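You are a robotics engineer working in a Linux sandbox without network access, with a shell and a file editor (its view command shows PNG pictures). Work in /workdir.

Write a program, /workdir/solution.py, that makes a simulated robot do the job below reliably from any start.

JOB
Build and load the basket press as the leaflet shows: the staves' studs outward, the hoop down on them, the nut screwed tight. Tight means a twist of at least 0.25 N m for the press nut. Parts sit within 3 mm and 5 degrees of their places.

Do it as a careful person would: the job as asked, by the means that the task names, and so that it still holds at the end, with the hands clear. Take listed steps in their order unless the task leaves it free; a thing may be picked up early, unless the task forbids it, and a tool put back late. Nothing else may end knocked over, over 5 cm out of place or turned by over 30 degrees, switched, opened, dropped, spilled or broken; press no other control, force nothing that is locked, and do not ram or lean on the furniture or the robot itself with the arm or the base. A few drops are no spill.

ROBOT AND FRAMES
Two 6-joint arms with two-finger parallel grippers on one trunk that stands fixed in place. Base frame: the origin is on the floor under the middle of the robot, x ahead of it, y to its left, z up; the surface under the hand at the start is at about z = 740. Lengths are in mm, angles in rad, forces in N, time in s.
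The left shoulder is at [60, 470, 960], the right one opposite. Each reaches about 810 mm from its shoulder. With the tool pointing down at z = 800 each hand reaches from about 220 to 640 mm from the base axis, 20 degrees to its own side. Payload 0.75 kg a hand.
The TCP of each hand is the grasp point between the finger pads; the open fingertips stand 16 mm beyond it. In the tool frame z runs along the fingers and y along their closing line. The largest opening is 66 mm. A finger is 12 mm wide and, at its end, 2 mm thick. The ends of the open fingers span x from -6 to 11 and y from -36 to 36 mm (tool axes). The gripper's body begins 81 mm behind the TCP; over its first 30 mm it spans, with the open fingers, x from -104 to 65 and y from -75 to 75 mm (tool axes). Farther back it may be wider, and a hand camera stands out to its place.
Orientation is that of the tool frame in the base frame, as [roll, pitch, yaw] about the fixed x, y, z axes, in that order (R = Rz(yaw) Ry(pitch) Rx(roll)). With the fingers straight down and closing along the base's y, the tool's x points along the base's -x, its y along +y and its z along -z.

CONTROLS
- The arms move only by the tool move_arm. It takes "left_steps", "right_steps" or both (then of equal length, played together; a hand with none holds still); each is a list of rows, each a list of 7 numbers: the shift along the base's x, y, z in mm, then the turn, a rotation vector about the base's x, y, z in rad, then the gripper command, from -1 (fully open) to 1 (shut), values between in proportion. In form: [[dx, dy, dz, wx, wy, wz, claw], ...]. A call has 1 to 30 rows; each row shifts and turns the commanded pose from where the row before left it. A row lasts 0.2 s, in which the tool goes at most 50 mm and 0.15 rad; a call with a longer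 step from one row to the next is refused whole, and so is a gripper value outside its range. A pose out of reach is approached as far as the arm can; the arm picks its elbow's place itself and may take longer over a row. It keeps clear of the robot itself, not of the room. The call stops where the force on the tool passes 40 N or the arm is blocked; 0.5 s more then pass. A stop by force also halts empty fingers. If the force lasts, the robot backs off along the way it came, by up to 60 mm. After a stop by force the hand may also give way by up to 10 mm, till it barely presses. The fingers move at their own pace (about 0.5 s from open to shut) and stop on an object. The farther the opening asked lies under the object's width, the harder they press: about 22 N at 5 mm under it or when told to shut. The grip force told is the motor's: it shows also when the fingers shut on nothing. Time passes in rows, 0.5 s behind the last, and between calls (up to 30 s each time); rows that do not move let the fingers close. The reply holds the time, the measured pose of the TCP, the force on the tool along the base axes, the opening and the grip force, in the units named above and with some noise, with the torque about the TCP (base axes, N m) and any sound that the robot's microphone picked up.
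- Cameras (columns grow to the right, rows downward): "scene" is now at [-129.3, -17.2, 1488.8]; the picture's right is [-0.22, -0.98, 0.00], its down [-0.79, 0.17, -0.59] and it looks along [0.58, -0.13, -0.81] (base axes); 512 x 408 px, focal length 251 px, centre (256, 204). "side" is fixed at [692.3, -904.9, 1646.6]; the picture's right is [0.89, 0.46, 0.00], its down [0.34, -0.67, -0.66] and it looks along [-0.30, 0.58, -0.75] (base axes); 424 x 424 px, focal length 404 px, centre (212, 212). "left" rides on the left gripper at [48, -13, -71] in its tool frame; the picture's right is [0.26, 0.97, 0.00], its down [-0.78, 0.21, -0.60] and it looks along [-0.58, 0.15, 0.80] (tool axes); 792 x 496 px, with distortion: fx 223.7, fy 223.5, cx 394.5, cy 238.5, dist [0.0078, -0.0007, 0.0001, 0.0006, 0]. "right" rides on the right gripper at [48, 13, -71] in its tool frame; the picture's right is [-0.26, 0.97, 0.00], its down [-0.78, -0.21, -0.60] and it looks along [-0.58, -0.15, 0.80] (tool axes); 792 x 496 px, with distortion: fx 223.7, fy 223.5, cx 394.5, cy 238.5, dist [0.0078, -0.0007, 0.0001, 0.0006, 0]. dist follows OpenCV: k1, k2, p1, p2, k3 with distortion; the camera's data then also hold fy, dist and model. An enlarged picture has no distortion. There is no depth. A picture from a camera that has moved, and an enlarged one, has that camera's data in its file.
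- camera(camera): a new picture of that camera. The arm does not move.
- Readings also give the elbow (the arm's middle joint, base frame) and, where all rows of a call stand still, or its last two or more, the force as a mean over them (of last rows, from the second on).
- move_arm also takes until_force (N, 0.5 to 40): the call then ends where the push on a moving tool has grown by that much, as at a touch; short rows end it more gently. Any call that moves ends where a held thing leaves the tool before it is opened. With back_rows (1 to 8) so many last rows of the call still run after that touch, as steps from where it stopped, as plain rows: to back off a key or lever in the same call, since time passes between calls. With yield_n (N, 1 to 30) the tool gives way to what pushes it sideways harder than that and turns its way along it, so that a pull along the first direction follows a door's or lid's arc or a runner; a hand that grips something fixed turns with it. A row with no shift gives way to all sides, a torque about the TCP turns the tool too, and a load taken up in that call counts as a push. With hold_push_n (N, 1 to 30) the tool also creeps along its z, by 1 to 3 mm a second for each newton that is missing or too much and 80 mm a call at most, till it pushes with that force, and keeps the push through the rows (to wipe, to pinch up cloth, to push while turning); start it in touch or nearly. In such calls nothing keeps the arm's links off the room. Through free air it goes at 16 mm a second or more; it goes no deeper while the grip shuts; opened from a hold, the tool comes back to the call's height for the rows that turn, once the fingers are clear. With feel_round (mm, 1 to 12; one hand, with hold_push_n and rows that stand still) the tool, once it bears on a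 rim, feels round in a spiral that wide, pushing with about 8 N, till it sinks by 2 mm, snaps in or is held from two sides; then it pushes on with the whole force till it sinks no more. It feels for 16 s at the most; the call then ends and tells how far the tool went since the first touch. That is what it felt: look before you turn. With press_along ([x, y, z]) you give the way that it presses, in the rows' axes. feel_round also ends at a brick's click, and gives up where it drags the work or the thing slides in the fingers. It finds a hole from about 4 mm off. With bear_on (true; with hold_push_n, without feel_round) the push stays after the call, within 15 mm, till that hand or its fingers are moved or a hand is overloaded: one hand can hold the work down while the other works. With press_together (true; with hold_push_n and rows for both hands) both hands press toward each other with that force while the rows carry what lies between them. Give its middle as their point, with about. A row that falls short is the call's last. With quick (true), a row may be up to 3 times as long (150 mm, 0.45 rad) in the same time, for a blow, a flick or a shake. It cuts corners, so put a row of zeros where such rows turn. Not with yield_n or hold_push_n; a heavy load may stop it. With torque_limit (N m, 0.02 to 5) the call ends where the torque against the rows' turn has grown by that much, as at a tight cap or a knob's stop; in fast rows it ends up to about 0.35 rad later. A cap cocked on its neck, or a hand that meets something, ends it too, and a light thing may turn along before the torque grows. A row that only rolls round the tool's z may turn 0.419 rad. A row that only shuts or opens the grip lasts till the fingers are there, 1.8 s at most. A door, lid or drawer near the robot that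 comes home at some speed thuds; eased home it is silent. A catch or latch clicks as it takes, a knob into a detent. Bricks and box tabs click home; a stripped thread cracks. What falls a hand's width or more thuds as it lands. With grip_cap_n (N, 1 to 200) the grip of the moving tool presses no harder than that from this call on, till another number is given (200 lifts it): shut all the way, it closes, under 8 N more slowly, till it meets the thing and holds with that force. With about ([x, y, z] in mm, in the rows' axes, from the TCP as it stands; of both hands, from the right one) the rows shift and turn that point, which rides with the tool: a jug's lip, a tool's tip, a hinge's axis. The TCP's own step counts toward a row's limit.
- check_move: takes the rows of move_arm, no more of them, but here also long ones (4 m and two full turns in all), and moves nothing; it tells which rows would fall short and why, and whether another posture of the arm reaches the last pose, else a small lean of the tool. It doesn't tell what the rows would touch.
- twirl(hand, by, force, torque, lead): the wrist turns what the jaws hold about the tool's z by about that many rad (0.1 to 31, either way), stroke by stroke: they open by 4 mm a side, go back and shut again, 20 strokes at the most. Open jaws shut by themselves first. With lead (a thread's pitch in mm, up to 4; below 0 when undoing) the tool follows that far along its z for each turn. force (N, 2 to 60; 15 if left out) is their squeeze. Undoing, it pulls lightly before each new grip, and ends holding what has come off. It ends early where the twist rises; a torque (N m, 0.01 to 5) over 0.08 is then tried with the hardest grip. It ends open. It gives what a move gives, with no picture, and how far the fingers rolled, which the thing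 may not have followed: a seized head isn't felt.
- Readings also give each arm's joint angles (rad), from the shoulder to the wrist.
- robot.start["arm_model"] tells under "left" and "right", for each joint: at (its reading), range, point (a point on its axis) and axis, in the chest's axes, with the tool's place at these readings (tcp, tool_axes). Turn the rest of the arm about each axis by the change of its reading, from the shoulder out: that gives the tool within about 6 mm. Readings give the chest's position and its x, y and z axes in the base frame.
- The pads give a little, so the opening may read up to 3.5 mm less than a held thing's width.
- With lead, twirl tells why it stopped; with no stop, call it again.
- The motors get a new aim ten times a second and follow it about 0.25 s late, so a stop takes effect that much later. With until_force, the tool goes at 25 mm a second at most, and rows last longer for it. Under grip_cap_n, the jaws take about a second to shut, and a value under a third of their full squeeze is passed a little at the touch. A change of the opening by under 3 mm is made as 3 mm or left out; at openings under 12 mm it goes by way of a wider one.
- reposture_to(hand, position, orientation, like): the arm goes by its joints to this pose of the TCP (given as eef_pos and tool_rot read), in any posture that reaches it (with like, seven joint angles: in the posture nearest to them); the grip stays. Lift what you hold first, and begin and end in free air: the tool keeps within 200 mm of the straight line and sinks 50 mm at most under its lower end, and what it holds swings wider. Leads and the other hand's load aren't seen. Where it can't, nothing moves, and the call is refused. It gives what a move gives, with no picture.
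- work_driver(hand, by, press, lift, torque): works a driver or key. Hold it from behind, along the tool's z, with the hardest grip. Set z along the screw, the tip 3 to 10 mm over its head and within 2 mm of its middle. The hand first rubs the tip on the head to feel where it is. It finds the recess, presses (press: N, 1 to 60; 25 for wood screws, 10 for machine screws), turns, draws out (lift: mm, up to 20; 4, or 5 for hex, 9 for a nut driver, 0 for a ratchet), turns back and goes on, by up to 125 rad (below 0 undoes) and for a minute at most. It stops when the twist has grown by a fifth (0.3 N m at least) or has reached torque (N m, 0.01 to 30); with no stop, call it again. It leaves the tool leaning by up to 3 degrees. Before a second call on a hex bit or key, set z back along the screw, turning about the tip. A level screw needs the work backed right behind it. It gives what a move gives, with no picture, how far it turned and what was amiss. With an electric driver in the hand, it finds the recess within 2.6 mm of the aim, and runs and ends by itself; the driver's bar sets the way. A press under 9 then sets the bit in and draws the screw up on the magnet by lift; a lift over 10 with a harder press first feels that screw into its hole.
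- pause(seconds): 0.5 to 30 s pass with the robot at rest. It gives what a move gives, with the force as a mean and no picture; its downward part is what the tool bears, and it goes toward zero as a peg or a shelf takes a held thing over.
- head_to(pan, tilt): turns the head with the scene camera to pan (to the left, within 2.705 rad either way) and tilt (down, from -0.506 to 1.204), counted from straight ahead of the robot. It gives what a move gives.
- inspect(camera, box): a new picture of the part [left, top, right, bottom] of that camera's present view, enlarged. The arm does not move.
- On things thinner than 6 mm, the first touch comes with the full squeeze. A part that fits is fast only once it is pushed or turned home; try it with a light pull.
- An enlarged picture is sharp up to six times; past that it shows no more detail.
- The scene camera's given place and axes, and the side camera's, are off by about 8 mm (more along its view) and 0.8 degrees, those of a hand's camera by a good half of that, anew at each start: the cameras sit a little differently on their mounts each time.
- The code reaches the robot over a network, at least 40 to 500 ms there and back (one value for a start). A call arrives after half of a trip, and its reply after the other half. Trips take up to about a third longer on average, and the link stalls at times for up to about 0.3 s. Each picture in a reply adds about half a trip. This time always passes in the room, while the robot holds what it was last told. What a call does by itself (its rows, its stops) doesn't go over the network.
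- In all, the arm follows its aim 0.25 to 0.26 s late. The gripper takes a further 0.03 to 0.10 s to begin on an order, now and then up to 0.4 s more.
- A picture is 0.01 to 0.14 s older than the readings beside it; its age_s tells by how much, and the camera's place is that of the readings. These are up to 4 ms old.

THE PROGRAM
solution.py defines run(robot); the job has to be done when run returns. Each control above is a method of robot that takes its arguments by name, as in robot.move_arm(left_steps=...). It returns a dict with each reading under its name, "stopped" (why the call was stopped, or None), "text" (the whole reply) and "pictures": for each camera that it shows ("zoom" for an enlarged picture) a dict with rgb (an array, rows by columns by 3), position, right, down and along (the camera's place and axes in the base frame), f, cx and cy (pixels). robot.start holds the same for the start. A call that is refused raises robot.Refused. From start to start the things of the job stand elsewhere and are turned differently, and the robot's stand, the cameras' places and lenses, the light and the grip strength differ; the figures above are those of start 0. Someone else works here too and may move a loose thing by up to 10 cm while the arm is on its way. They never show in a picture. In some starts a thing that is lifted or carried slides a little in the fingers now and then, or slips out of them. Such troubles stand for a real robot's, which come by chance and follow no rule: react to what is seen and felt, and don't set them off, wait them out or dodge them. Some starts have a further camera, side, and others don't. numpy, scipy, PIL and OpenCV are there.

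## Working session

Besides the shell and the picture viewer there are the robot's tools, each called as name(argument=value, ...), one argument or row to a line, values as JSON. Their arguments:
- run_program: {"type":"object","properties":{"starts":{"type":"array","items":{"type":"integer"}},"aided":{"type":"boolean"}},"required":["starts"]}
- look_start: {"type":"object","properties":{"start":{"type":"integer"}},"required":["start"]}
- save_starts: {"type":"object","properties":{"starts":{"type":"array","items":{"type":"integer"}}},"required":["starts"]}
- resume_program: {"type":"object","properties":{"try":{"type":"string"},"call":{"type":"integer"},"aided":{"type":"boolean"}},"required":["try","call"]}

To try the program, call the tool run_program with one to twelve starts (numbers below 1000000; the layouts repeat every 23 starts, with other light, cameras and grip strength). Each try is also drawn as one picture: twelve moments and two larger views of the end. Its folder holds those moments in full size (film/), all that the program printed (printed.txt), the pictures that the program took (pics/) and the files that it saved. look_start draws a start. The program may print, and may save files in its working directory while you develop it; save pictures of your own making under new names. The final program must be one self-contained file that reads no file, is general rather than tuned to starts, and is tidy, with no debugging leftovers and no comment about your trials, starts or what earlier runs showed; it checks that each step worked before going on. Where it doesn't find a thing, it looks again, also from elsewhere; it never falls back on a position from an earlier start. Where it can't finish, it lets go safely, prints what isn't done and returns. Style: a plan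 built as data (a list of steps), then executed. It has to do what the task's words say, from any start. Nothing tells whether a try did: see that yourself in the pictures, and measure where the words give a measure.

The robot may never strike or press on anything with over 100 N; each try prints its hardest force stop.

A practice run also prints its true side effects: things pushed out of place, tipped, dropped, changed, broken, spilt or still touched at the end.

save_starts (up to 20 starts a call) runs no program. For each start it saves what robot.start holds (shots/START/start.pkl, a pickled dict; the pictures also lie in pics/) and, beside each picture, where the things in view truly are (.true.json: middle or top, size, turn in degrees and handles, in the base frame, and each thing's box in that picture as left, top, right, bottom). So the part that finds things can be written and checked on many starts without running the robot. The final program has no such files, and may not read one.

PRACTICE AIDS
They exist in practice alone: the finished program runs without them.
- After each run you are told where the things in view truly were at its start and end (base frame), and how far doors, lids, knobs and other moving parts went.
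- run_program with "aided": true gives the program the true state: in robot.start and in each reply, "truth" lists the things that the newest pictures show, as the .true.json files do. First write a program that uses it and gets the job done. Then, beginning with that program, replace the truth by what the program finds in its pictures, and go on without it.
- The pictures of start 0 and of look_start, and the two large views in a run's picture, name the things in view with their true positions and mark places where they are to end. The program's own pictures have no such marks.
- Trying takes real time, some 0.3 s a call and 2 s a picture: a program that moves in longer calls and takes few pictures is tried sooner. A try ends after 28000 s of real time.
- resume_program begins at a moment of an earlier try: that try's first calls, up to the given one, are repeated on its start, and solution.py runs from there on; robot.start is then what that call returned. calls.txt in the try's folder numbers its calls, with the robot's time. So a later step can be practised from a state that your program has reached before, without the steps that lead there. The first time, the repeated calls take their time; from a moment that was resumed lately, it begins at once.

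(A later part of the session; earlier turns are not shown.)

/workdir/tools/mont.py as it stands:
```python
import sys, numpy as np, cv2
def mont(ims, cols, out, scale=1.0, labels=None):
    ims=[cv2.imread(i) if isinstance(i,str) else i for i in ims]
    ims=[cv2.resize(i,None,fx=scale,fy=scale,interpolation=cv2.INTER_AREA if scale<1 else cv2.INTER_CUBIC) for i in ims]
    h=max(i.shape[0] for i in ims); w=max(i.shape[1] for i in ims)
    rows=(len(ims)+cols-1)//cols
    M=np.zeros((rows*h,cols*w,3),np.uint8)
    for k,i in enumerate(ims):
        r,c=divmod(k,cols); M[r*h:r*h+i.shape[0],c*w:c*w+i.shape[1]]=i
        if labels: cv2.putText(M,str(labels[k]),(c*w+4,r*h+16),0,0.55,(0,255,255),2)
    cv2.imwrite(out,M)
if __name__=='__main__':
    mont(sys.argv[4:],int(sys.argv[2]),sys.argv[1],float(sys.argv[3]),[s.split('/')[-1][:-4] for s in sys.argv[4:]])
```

```bash
cd /workdir; mkdir -p dev; cat > dev/kin.py <<'E'
import numpy as np
from scipy.spatial.transform import Rotation as Rot
def rx(a): c,s=np.cos(a),np.sin(a); return np.array([[1,0,0],[0,c,-s],[0,s,c]])
def ry(a): c,s=np.cos(a),np.sin(a); return np.array([[c,0,s],[0,1,0],[-s,0,c]])
def rz(a): c,s=np.cos(a),np.sin(a); return np.array([[c,-s,0],[s,c,0],[0,0,1]])
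SIDE={'right':1,'left':-1}
def T(R=np.eye(3),p=(0,0,0)):
    M=np.eye(4); M[:3,:3]=R; M[:3,3]=p; return M
def fk(hand,q):
    s=SIDE[hand]; q1,q2,q3,q4,q5,q6=q
    A=rz(s*q1)@ry(q2); B=A@ry(q3)
    R=B@rz(s*q4)@ry(q5)@rz(s*q6)
    return T(R,np.array([60,-470*s,960])+A@[59.55,0,300]+B@[0,0,300]+R@[0,0,199.8])
def ik(hand,M):
    s=SIDE[hand]; w=M[:3,3]-199.8*M[:3,2]-[60,-470*s,960]
    q1=np.arctan2(w[1],w[0]); r=np.hypot(w[0],w[1]); d=np.hypot(r,w[2]); a=np.hypot(59.55,300); o=np.arctan2(59.55,300)
    c=(d*d-a*a-300**2)/(2*a*300)
    if abs(c)>1: return None
    e=np.arccos(c); q2=np.arctan2(r,w[2])-np.arctan2(300*np.sin(e),a+300*np.cos(e))-o; q3=e+o
    W=(rz(q1)@ry(q2+q3)).T@M[:3,:3]
    q5=np.arccos(np.clip(W[2,2],-1,1)); q4=np.arctan2(W[1,2],W[0,2]); q6=np.arctan2(W[2,1],-W[2,0])
    return np.array([s*q1,q2,q3,s*q4,q5,s*q6])
DOWN=np.diag([-1.,1,-1])
def read(r,h): return T(Rot.from_euler('xyz',r[h+'_tool_rot']).as_matrix(),r[h+'_eef_pos'])
def joints(r,h): return np.array(r[h+'_joint angles'])[[0,1,3,4,5,6]]
E
python3 - <<'E'
import sys,pickle,numpy as np
sys.path.insert(0,'/workdir/dev')
from kin import *
L=pickle.load(open('/workdir/runs/004_start0/log.pkl','rb'))
for rows,r in L[::15]:
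    for h in SIDE:
        M=read(r,h); q=joints(r,h)
        print(h,(fk(h,q)[:3,3]-M[:3,3]).round(1),(ik(h,M)-q).round(3))
E
cat > solution.py <<'E'
import numpy as np, pickle, os, time, sys
sys.path.insert(0,'/workdir/dev')
from kin import *
LOG=[]
def run(robot):
    S={'r':robot.start}
    def go(h,M,grip=-1):
        q0=joints(S['r'],h); q1=ik(h,M); M0=read(S['r'],h)
        assert q1 is not None and abs(q1[5])<3.0,(M,q1)
        n=int(max(np.abs(q1-q0).max()/0.07,np.linalg.norm(M[:3,3]-M0[:3,3])/25))+1
        rows=[];P=M0
        for i in range(1,n+1):
            N=fk(h,q0+(q1-q0)*i/n)
            rows.append([*(N[:3,3]-P[:3,3]),*Rot.from_matrix(N[:3,:3]@P[:3,:3].T).as_rotvec(),grip]);P=N
        for i in range(0,n,30): S['r']=robot.move_arm(**{h+'_steps':rows[i:i+30]})
        S['r']=robot.move_arm(**{h+'_steps':[[0]*6+[grip]]})
    def shot(cam,tag,box=None,at=None,half=None):
        if at is not None:
            if cam in SIDE:
                M=read(S['r'],cam); p0=robot.start['pictures'][cam]; M0=read(robot.start,cam)
                C=M@np.linalg.inv(M0)@T(np.array([p0['right'],p0['down'],p0['along']]).T,p0['position'])
            else:
                p0=robot.start['pictures'][cam]; C=T(np.array([p0['right'],p0['down'],p0['along']]).T,p0['position'])
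            x=C[:3,:3].T@(np.array(at)-C[:3,3]); u=x[0]/x[2]*p0['f']+p0['cx']; v=x[1]/x[2]*p0['f']+p0['cy']; k=half*p0['f']/x[2]
            H,W=p0['rgb'].shape[:2]
            box=[int(max(0,u-k)),int(max(0,v-k)),int(min(W,u+k)),int(min(H,v+k))]
        try: r=robot.inspect(camera=cam,box=box)
        except robot.Refused as e: print(tag,e); return
        LOG.append(dict(tag=tag,cam=cam,pic=r['pictures']['zoom'],r={a:b for a,b in S['r'].items() if a not in('pictures','truth')}))
    def look(h,at,yaw,tilt,dist):
        R=rz(yaw)@DOWN@ry(tilt)
        d=R@np.array([-0.15,-0.03*SIDE[h],1]);d/=np.linalg.norm(d)
        return T(R,np.array(at)-d*dist-R@[48,13*SIDE[h],-71])
    go('left',T(DOWN,[285,450,1090])); go('right',T(DOWN,[300,-600,1120]))
    P=[385,-205,800]
    things={'hoop':([488,-524,748],110),'board':([280,-364,753],70),'block':([420,-699,753],60),'nut':([236,-14,756],50),'parcel':([312,92,780],70),'stave':([306,292,792],70),'stave2':([232,-226,792],70),'rack':([430,60,750],140)}
    for c in('scene','side'):
        shot(c,'press',at=[385,-205,840],half=140)
        for k,(p,hf) in things.items(): shot(c,k,at=p,half=hf*1.2)
    for yaw,tilt in[(0,0),(0,.4),(1.2,.4),(2.2,.3),(2.9,.1),(-1.,.4),(-2,.3)]:
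        go('right',look('right',P,yaw,tilt,330)); shot('right','press',at=[385,-205,830],half=150); shot('right','press',at=P,half=85)
    for k,h in[('hoop','right'),('block','right'),('board','right'),('stave2','right'),('nut','right'),('parcel','left'),('stave','left')]:
        if k=='parcel': go('right',T(DOWN,[300,-500,1120]))
        p,hf=things[k]
        for yaw,tilt in[(0,.4),(-1.6*SIDE[h],.3),(1.6*SIDE[h],.3)]:
            M=look(h,p,yaw,tilt,320 if k!='stave' else 280)
            if ik(h,M) is None or abs(ik(h,M)[5])>3: print('skip',k,yaw); continue
            go(h,M); shot(h,k,at=p,half=hf+15); shot(h,'wide',box=[0,0,792,496])
    pickle.dump(LOG,open('log.pkl','wb'))
E
```

```text
right [-0.2  0.2 -0.5] [-0.    -0.002  0.    -0.001 -0.002  0.001]
left [-0.  -0.1 -0.1] [ 0.    -0.001  0.001 -0.001 -0.001 -0.001]
right [ 0.3 -0.1  0.2] [ 0.001 -0.     0.001 -0.    -0.    -0.   ]
left [0.1 0.  0.3] [ 0.001 -0.001  0.001 -0.001 -0.001  0.001]
right [-0.1  0.  -0.2] [-0.    -0.001  0.001 -0.    -0.002  0.002]
left [-0.1 -0.1 -0.1] [ 0.     0.001 -0.001 -0.001  0.001  0.002]
right [ 0.2 -0.1 -0.2] [ 0.001 -0.    -0.     0.     0.     0.001]
left [-0.  -0.2 -0.4] [-0.    -0.001 -0.    -0.    -0.     0.001]
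right [0.1 0.1 0.6] [ 0.     0.     0.001 -0.001 -0.     0.003]
left [0.3 0.2 0.1] [ 0.001 -0.001  0.001 -0.    -0.     0.001]
right [-0.1 -0.1  0. ] [ 0.    -0.001  0.001 -0.001 -0.003  0.001]
left [0.3 0.2 0. ] [ 0.001 -0.001  0.001 -0.     0.     0.001]
right [-0.2  0.3 -0.2] [-0.001 -0.001  0.     0.    -0.     0.   ]
left [0.2 0.3 0.4] [ 0.002  0.001  0.    -0.     0.     0.001]
right [-0.   0.  -0.3] [-0.    -0.001 -0.    -0.    -0.    -0.001]
left [0.2 0.2 0.3] [ 0.001 -0.001  0.002  0.001 -0.002  0.   ]
```

run_program(
  starts=[0],
)

```text
start 0: the program crashed; ended at 26 s after 26 calls; force stops 0; side effects: none; picture: runs/006_start0/film.png
truly, at the start (base frame, mm): oak stave middle [308.0, 195.0, 792.0], turned -113.0 degrees; oak stave middle [306.0, 292.0, 792.0], turned 86.0 degrees; oak stave middle [524.0, -269.0, 792.0], turned 156.0 degrees; oak stave middle [520.0, -189.0, 792.0], turned 50.0 degrees; oak stave middle [243.0, 203.0, 792.0], turned -15.0 degrees; oak stave middle [534.0, 56.0, 792.0], turned 10.0 degrees; oak stave middle [232.0, -226.0, 792.0], turned -169.0 degrees; oak stave middle [468.0, -326.0, 792.0], turned 54.0 degrees; iron hoop middle [488.0, -524.0, 748.0], turned -27.0 degrees; pomace parcel middle [456.0, -104.0, 780.0], turned 126.0 degrees; half board middle [280.0, -364.0, 753.0], turned -55.0 degrees; press block middle [271.0, -708.0, 753.0], turned 79.0 degrees; pomace parcel middle [312.0, 92.0, 780.0], turned -75.0 degrees; half board middle [259.0, -561.0, 753.0], turned -21.0 degrees; press block middle [420.0, -699.0, 753.0], turned -32.0 degrees; press nut middle [236.0, -14.0, 756.0], turned 87.0 degrees
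truly, at the end (base frame, mm): oak stave middle [308.0, 195.0, 792.0], turned -113.0 degrees; oak stave middle [306.0, 292.0, 792.0], turned 86.0 degrees; oak stave middle [524.0, -269.0, 792.0], turned 156.0 degrees; oak stave middle [520.0, -189.0, 792.0], turned 50.0 degrees; oak stave middle [243.0, 203.0, 792.0], turned -15.0 degrees; oak stave middle [534.0, 56.0, 792.0], turned 10.0 degrees; oak stave middle [232.0, -226.0, 792.0], turned -169.0 degrees; oak stave middle [468.0, -326.0, 792.0], turned 54.0 degrees; iron hoop middle [488.0, -524.0, 748.0], turned -27.0 degrees; pomace parcel middle [456.0, -104.0, 780.0], turned 126.0 degrees; half board middle [280.0, -364.0, 753.0], turned -55.0 degrees; press block middle [271.0, -708.0, 753.0], turned 79.0 degrees; pomace parcel middle [312.0, 92.0, 780.0], turned -75.0 degrees; half board middle [259.0, -561.0, 753.0], turned -21.0 degrees; press block middle [420.0, -699.0, 753.0], turned -32.0 degrees; press nut middle [236.0, -14.0, 756.0], turned 87.0 degrees
Traceback (most recent call last):
  File "solution.py", line 41, in run
    go('right',look('right',P,yaw,tilt,330)); shot('right','press',at=[385,-205,830],half=150); shot('right','press',at=P,half=85)
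    ~~^^^^^^^^^^^^^^^^^^^^^^^^^^^^^^^^^^^^^^
  File "solution.py", line 9, in go
    assert q1 is not None and abs(q1[5])<3.0,(M,q1)
           ^^^^^^^^^^^^^^^^^^^^^^^^^^^^^^^^^
AssertionError: (array([[-9.21060994e-01,  0.00000000e+00, -3.89418342e-01,
         4.83524348e+02],
       [ 0.00000000e+00,  1.00000000e+00,  0.00000000e+00,
        -2.08213836e+02],
       [ 3.89418342e-01,  0.00000000e+00, -9.21060994e-01,
         1.03542228e+03],
       [ 0.00000000e+00,  0.00000000e+00,  0.00000000e+00,
         1.00000000e+00]]), None)
```

```bash
cd /workdir; python3 - <<'E'
s=open('solution.py').read()
s=s.replace("""[(0,0),(0,.4),(1.2,.4),(2.2,.3),(2.9,.1),(-1.,.4),(-2,.3)]:
""","""[(0,0),(0,-.5),(1.2,-.5),(2.2,-.3),(2.9,-.1),(-1.,-.5),(-2,-.4),(-2.3,.3)]:
        M=look('right',P,yaw,tilt,330)
        if ik('right',M) is None or abs(ik('right',M)[5])>3: print('skip',yaw); continue
""").replace("[(0,.4),(-1.6*SIDE[h],.3),(1.6*SIDE[h],.3)]","[(0,-.3),(-1.6*SIDE[h],-.3),(1.6*SIDE[h],-.3)]")
open('solution.py','w').write(s)
E
```

```text
(no output)
```

run_program(
  starts=[0],
)

```text
start 0: the program ran to its end; ended at 285 s after 144 calls; force stops 0; side effects: none; picture: runs/007_start0/film.png
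truly, at the start (base frame, mm): oak stave middle [308.0, 195.0, 792.0], turned -113.0 degrees; oak stave middle [306.0, 292.0, 792.0], turned 86.0 degrees; oak stave middle [524.0, -269.0, 792.0], turned 156.0 degrees; oak stave middle [520.0, -189.0, 792.0], turned 50.0 degrees; oak stave middle [243.0, 203.0, 792.0], turned -15.0 degrees; oak stave middle [534.0, 56.0, 792.0], turned 10.0 degrees; oak stave middle [232.0, -226.0, 792.0], turned -169.0 degrees; oak stave middle [468.0, -326.0, 792.0], turned 54.0 degrees; iron hoop middle [488.0, -524.0, 748.0], turned -27.0 degrees; pomace parcel middle [456.0, -104.0, 780.0], turned 126.0 degrees; half board middle [280.0, -364.0, 753.0], turned -55.0 degrees; press block middle [271.0, -708.0, 753.0], turned 79.0 degrees; pomace parcel middle [312.0, 92.0, 780.0], turned -75.0 degrees; half board middle [259.0, -561.0, 753.0], turned -21.0 degrees; press block middle [420.0, -699.0, 753.0], turned -32.0 degrees; press nut middle [236.0, -14.0, 756.0], turned 87.0 degrees
truly, at the end (base frame, mm): oak stave middle [308.0, 195.0, 792.0], turned -113.0 degrees; oak stave middle [306.0, 292.0, 792.0], turned 86.0 degrees; oak stave middle [524.0, -269.0, 792.0], turned 156.0 degrees; oak stave middle [520.0, -189.0, 792.0], turned 50.0 degrees; oak stave middle [243.0, 203.0, 792.0], turned -15.0 degrees; oak stave middle [534.0, 56.0, 792.0], turned 10.0 degrees; oak stave middle [232.0, -226.0, 792.0], turned -169.0 degrees; oak stave middle [468.0, -326.0, 792.0], turned 54.0 degrees; iron hoop middle [488.0, -524.0, 748.0], turned -27.0 degrees; pomace parcel middle [456.0, -104.0, 780.0], turned 126.0 degrees; half board middle [280.0, -364.0, 753.0], turned -55.0 degrees; press block middle [271.0,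 -708.0, 753.0], turned 79.0 degrees; pomace parcel middle [312.0, 92.0, 780.0], turned -75.0 degrees; half board middle [259.0, -561.0, 753.0], turned -21.0 degrees; press block middle [420.0, -699.0, 753.0], turned -32.0 degrees; press nut middle [236.0, -14.0, 756.0], turned 87.0 degrees
skip -2
skip nut -1.6
skip parcel 1.6
```

```bash
cd /workdir; python3 - <<'E'
import sys,pickle; sys.path.insert(0,'tools')
from mont import mont
L=pickle.load(open('runs/007_start0/log.pkl','rb'))
print([(i,l['cam'],l['tag']) for i,l in enumerate(L)])
def m(idx,cols,out,sc): mont([L[i]['pic']['rgb'][...,::-1] for i in idx],cols,out,sc,idx)
m([i for i,l in enumerate(L) if l['tag']=='press' and l['cam']=='right'][:12:2],2,'v/a.png',1)
m([i for i,l in enumerate(L) if l['tag'] not in('press','wide') and l['cam'] in('right','left')],4,'v/b.png',.62)
E
```

```text
[(0, 'scene', 'press'), (1, 'scene', 'hoop'), (2, 'scene', 'board'), (3, 'scene', 'block'), (4, 'scene', 'nut'), (5, 'scene', 'parcel'), (6, 'scene', 'stave'), (7, 'scene', 'stave2'), (8, 'scene', 'rack'), (9, 'side', 'press'), (10, 'side', 'hoop'), (11, 'side', 'board'), (12, 'side', 'block'), (13, 'side', 'nut'), (14, 'side', 'parcel'), (15, 'side', 'stave'), (16, 'side', 'stave2'), (17, 'side', 'rack'), (18, 'right', 'press'), (19, 'right', 'press'), (20, 'right', 'press'), (21, 'right', 'press'), (22, 'right', 'press'), (23, 'right', 'press'), (24, 'right', 'press'), (25, 'right', 'press'), (26, 'right', 'press'), (27, 'right', 'press'), (28, 'right', 'press'), (29, 'right', 'press'), (30, 'right', 'press'), (31, 'right', 'press'), (32, 'right', 'hoop'), (33, 'right', 'wide'), (34, 'right', 'hoop'), (35, 'right', 'wide'), (36, 'right', 'hoop'), (37, 'right', 'wide'), (38, 'right', 'block'), (39, 'right', 'wide'), (40, 'right',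 'block'), (41, 'right', 'wide'), (42, 'right', 'block'), (43, 'right', 'wide'), (44, 'right', 'board'), (45, 'right', 'wide'), (46, 'right', 'board'), (47, 'right', 'wide'), (48, 'right', 'board'), (49, 'right', 'wide'), (50, 'right', 'stave2'), (51, 'right', 'wide'), (52, 'right', 'stave2'), (53, 'right', 'wide'), (54, 'right', 'stave2'), (55, 'right', 'wide'), (56, 'right', 'nut'), (57, 'right', 'wide'), (58, 'right', 'nut'), (59, 'right', 'wide'), (60, 'left', 'parcel'), (61, 'left', 'wide'), (62, 'left', 'parcel'), (63, 'left', 'wide'), (64, 'left', 'stave'), (65, 'left', 'wide'), (66, 'left', 'stave'), (67, 'left', 'wide'), (68, 'left', 'stave'), (69, 'left', 'wide')]
```

View /workdir/v/a.png

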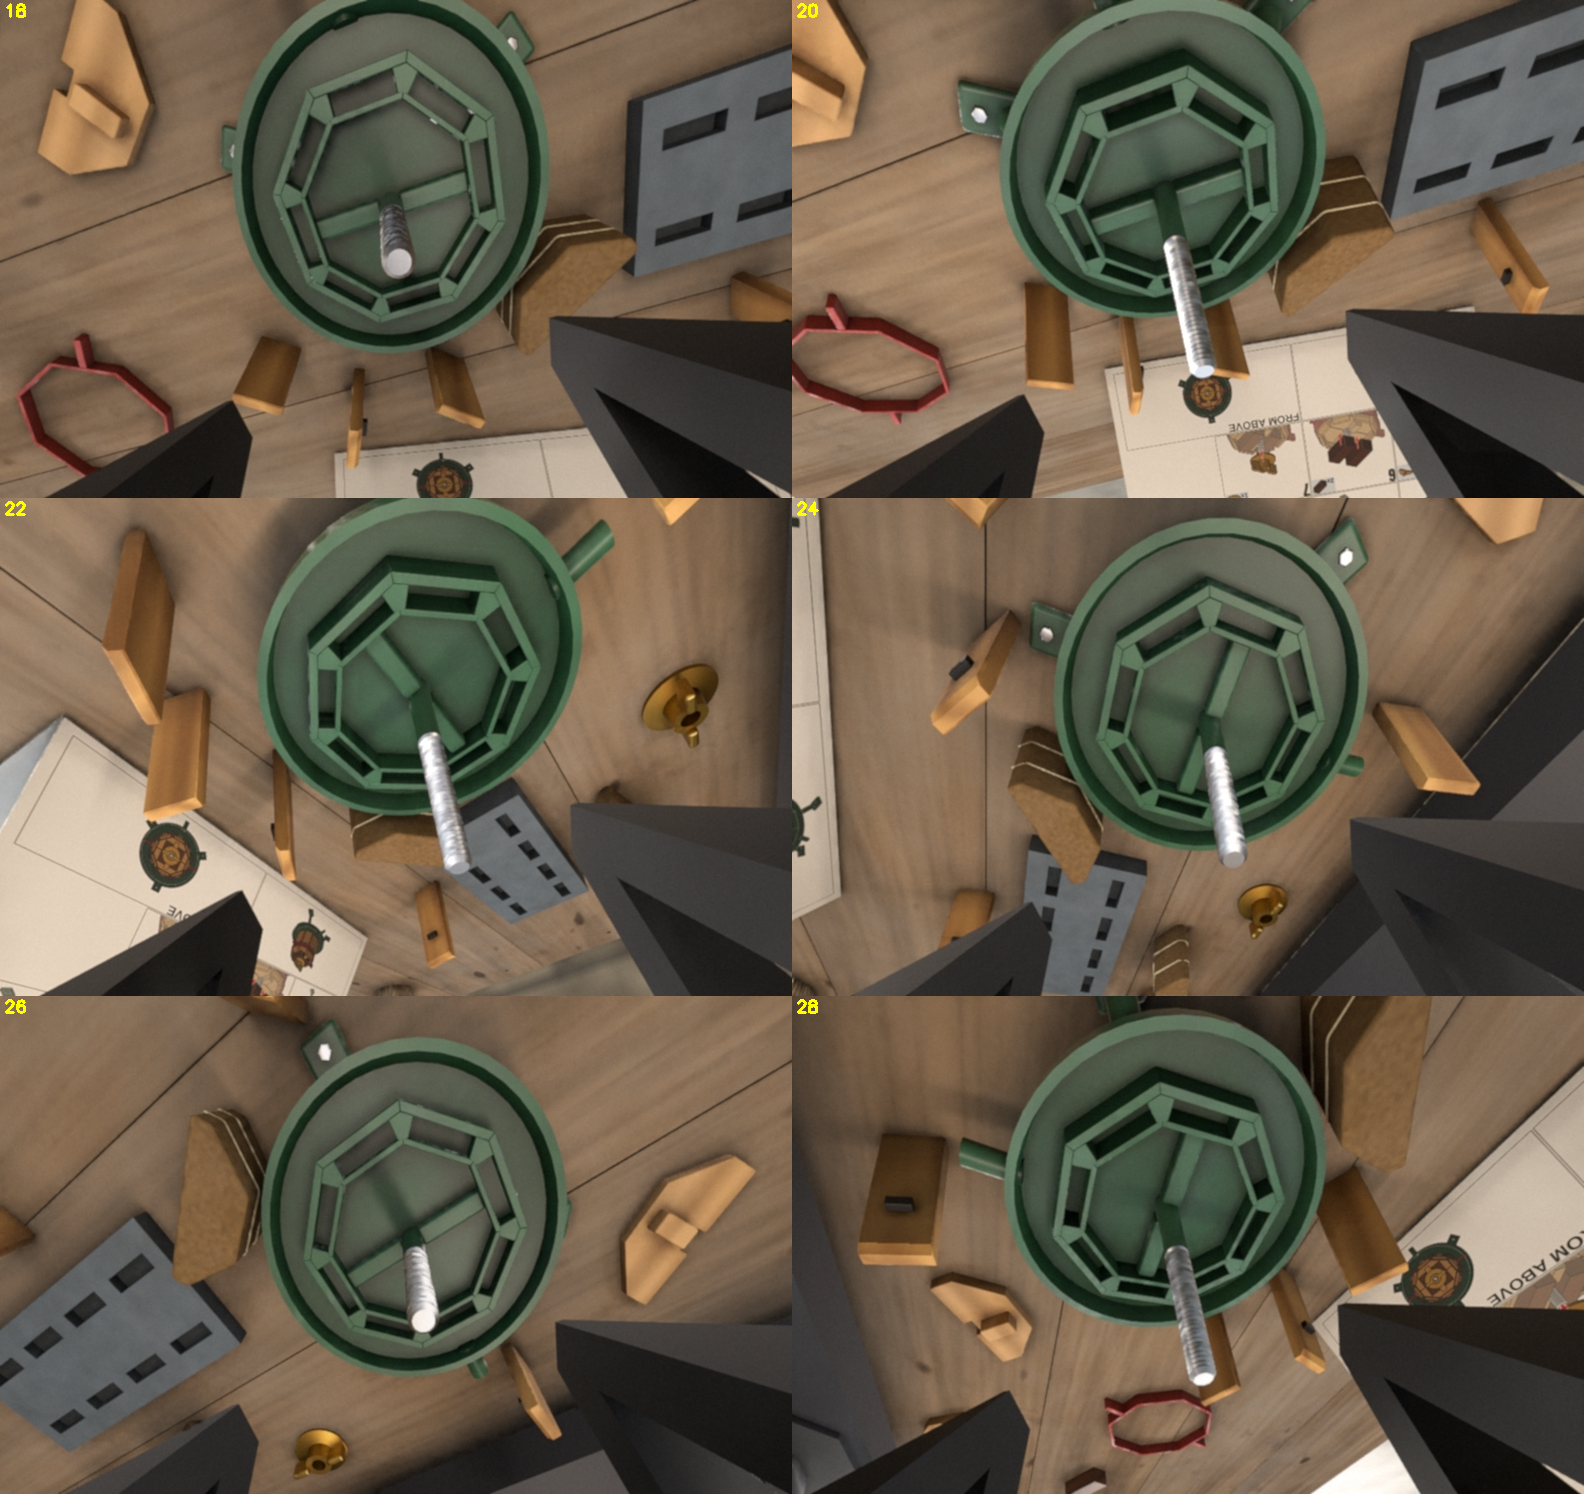

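View /workdir/v/b.png

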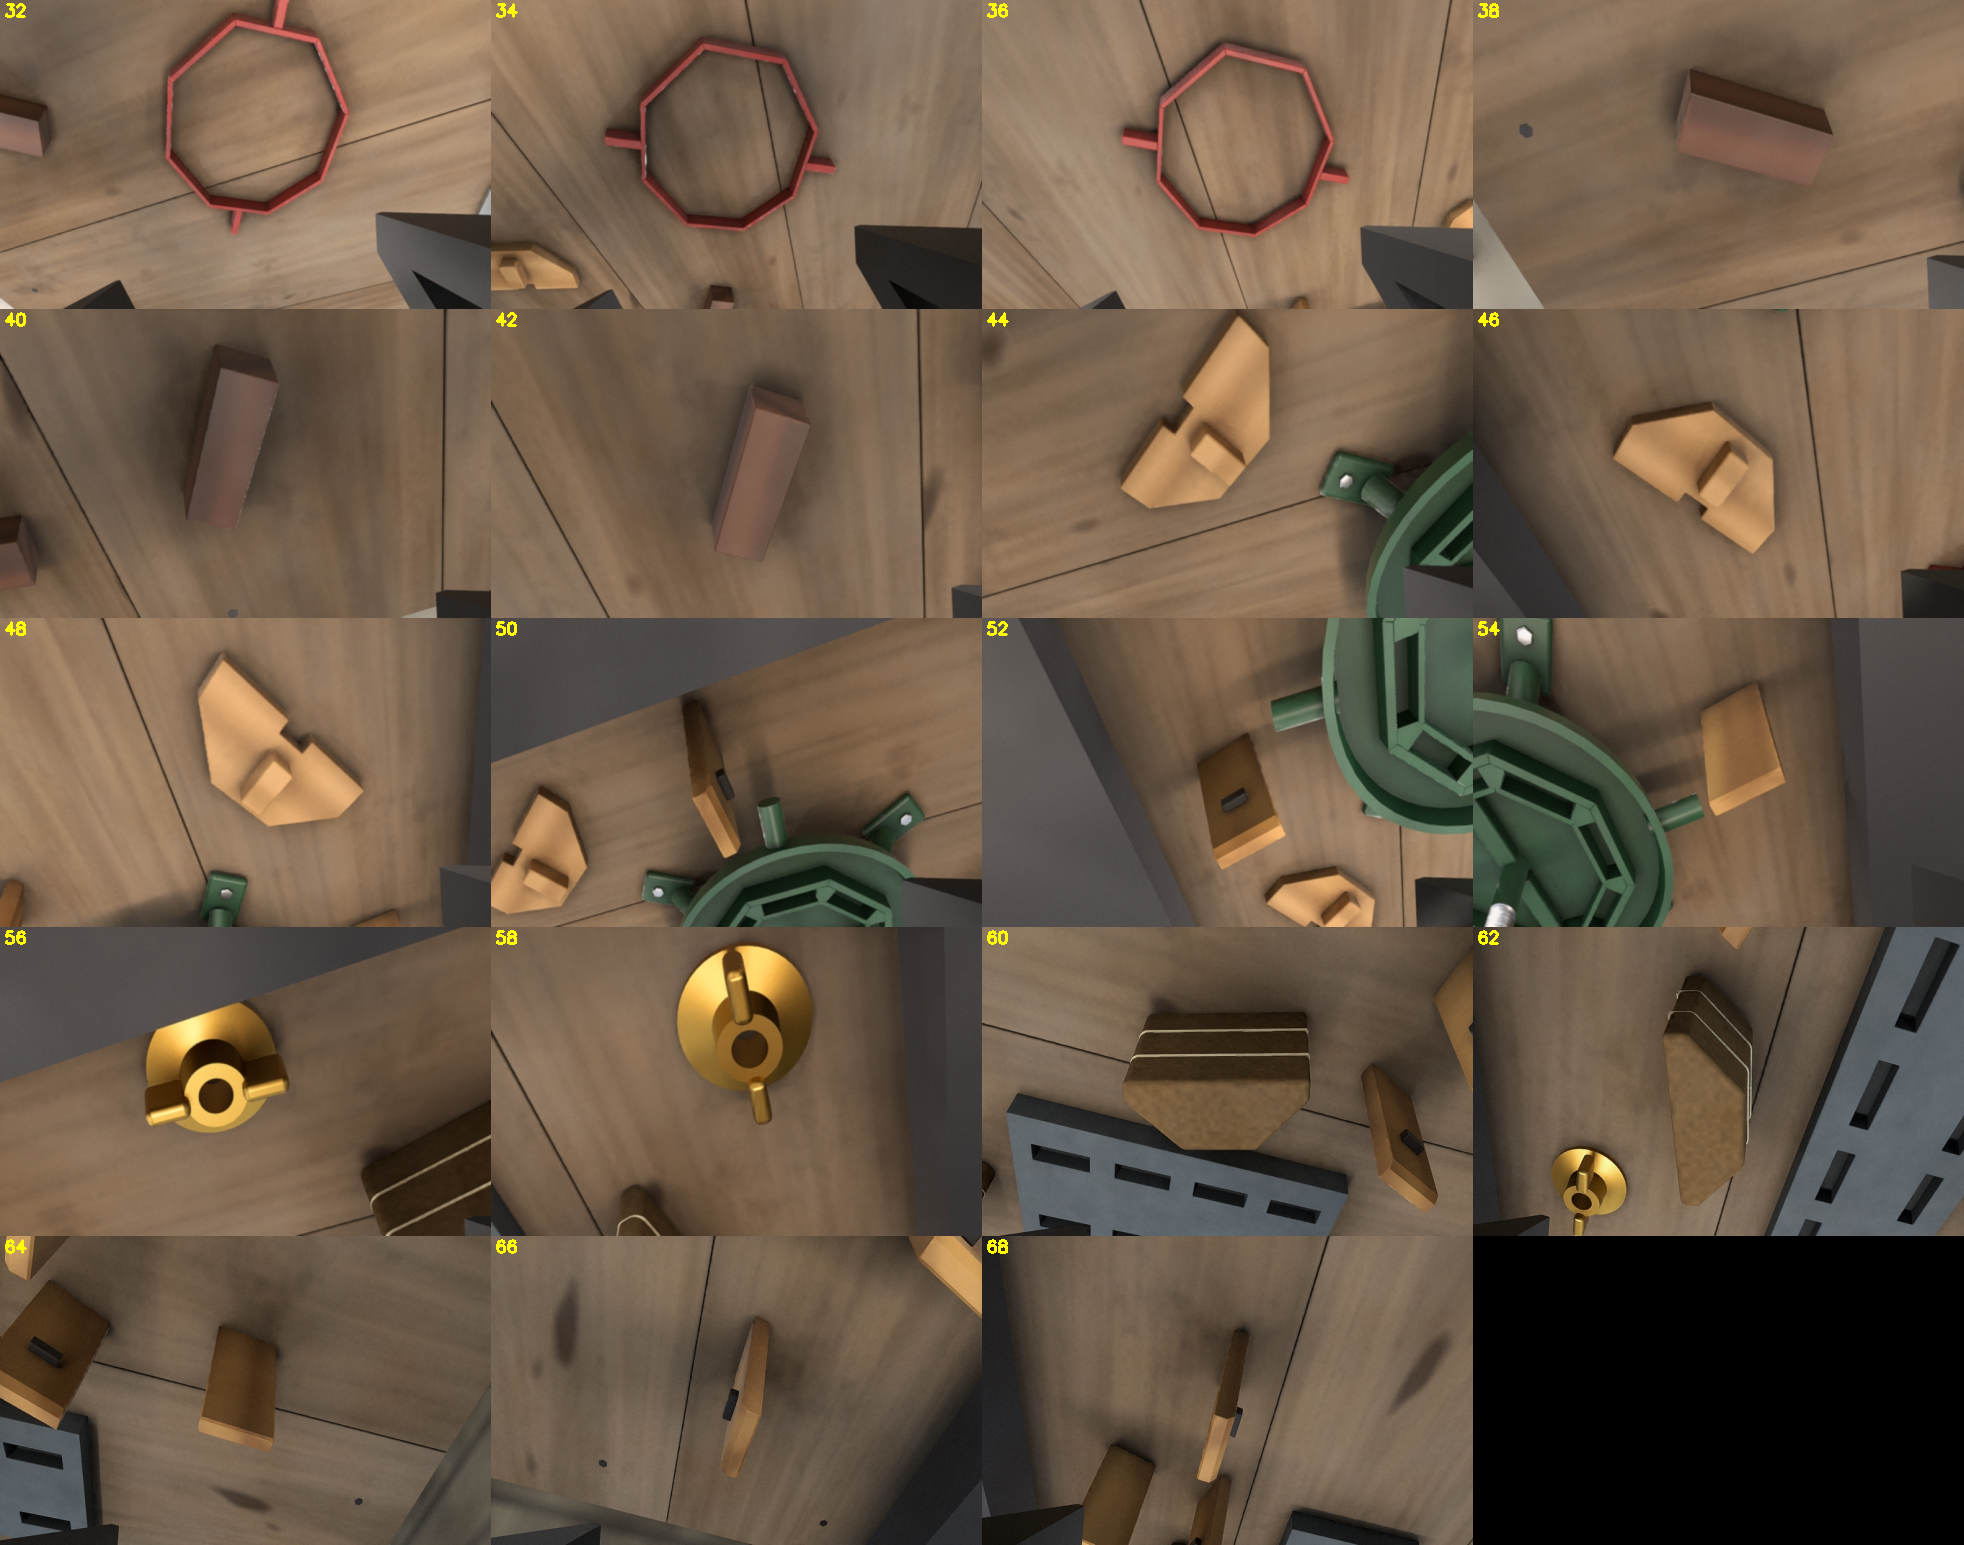

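```bash
cd /workdir; python3 - <<'E'
import sys,pickle; sys.path.insert(0,'tools')
from mont import mont
import numpy as np
L=pickle.load(open('runs/007_start0/log.pkl','rb'))
def im(i,b=None):
    a=L[i]['pic']['rgb'][...,::-1]
    if b: a=a[b[1]:b[3],b[0]:b[2]]
    return np.ascontiguousarray(np.clip((a/255.)**.75*290,0,255).astype(np.uint8))
mont([im(19),im(23),im(21),im(29)],2,'v/a.png',1.2,[19,23,21,29])
mont([im(66,(300,110,520,420)),im(68,(280,130,500,440)),im(52,(310,150,530,460)),im(54,(330,60,550,370)),im(50,(250,100,470,410)),im(64,(270,100,490,410))],3,'v/b.png',2.4)
E
```

```text
(no output)
```

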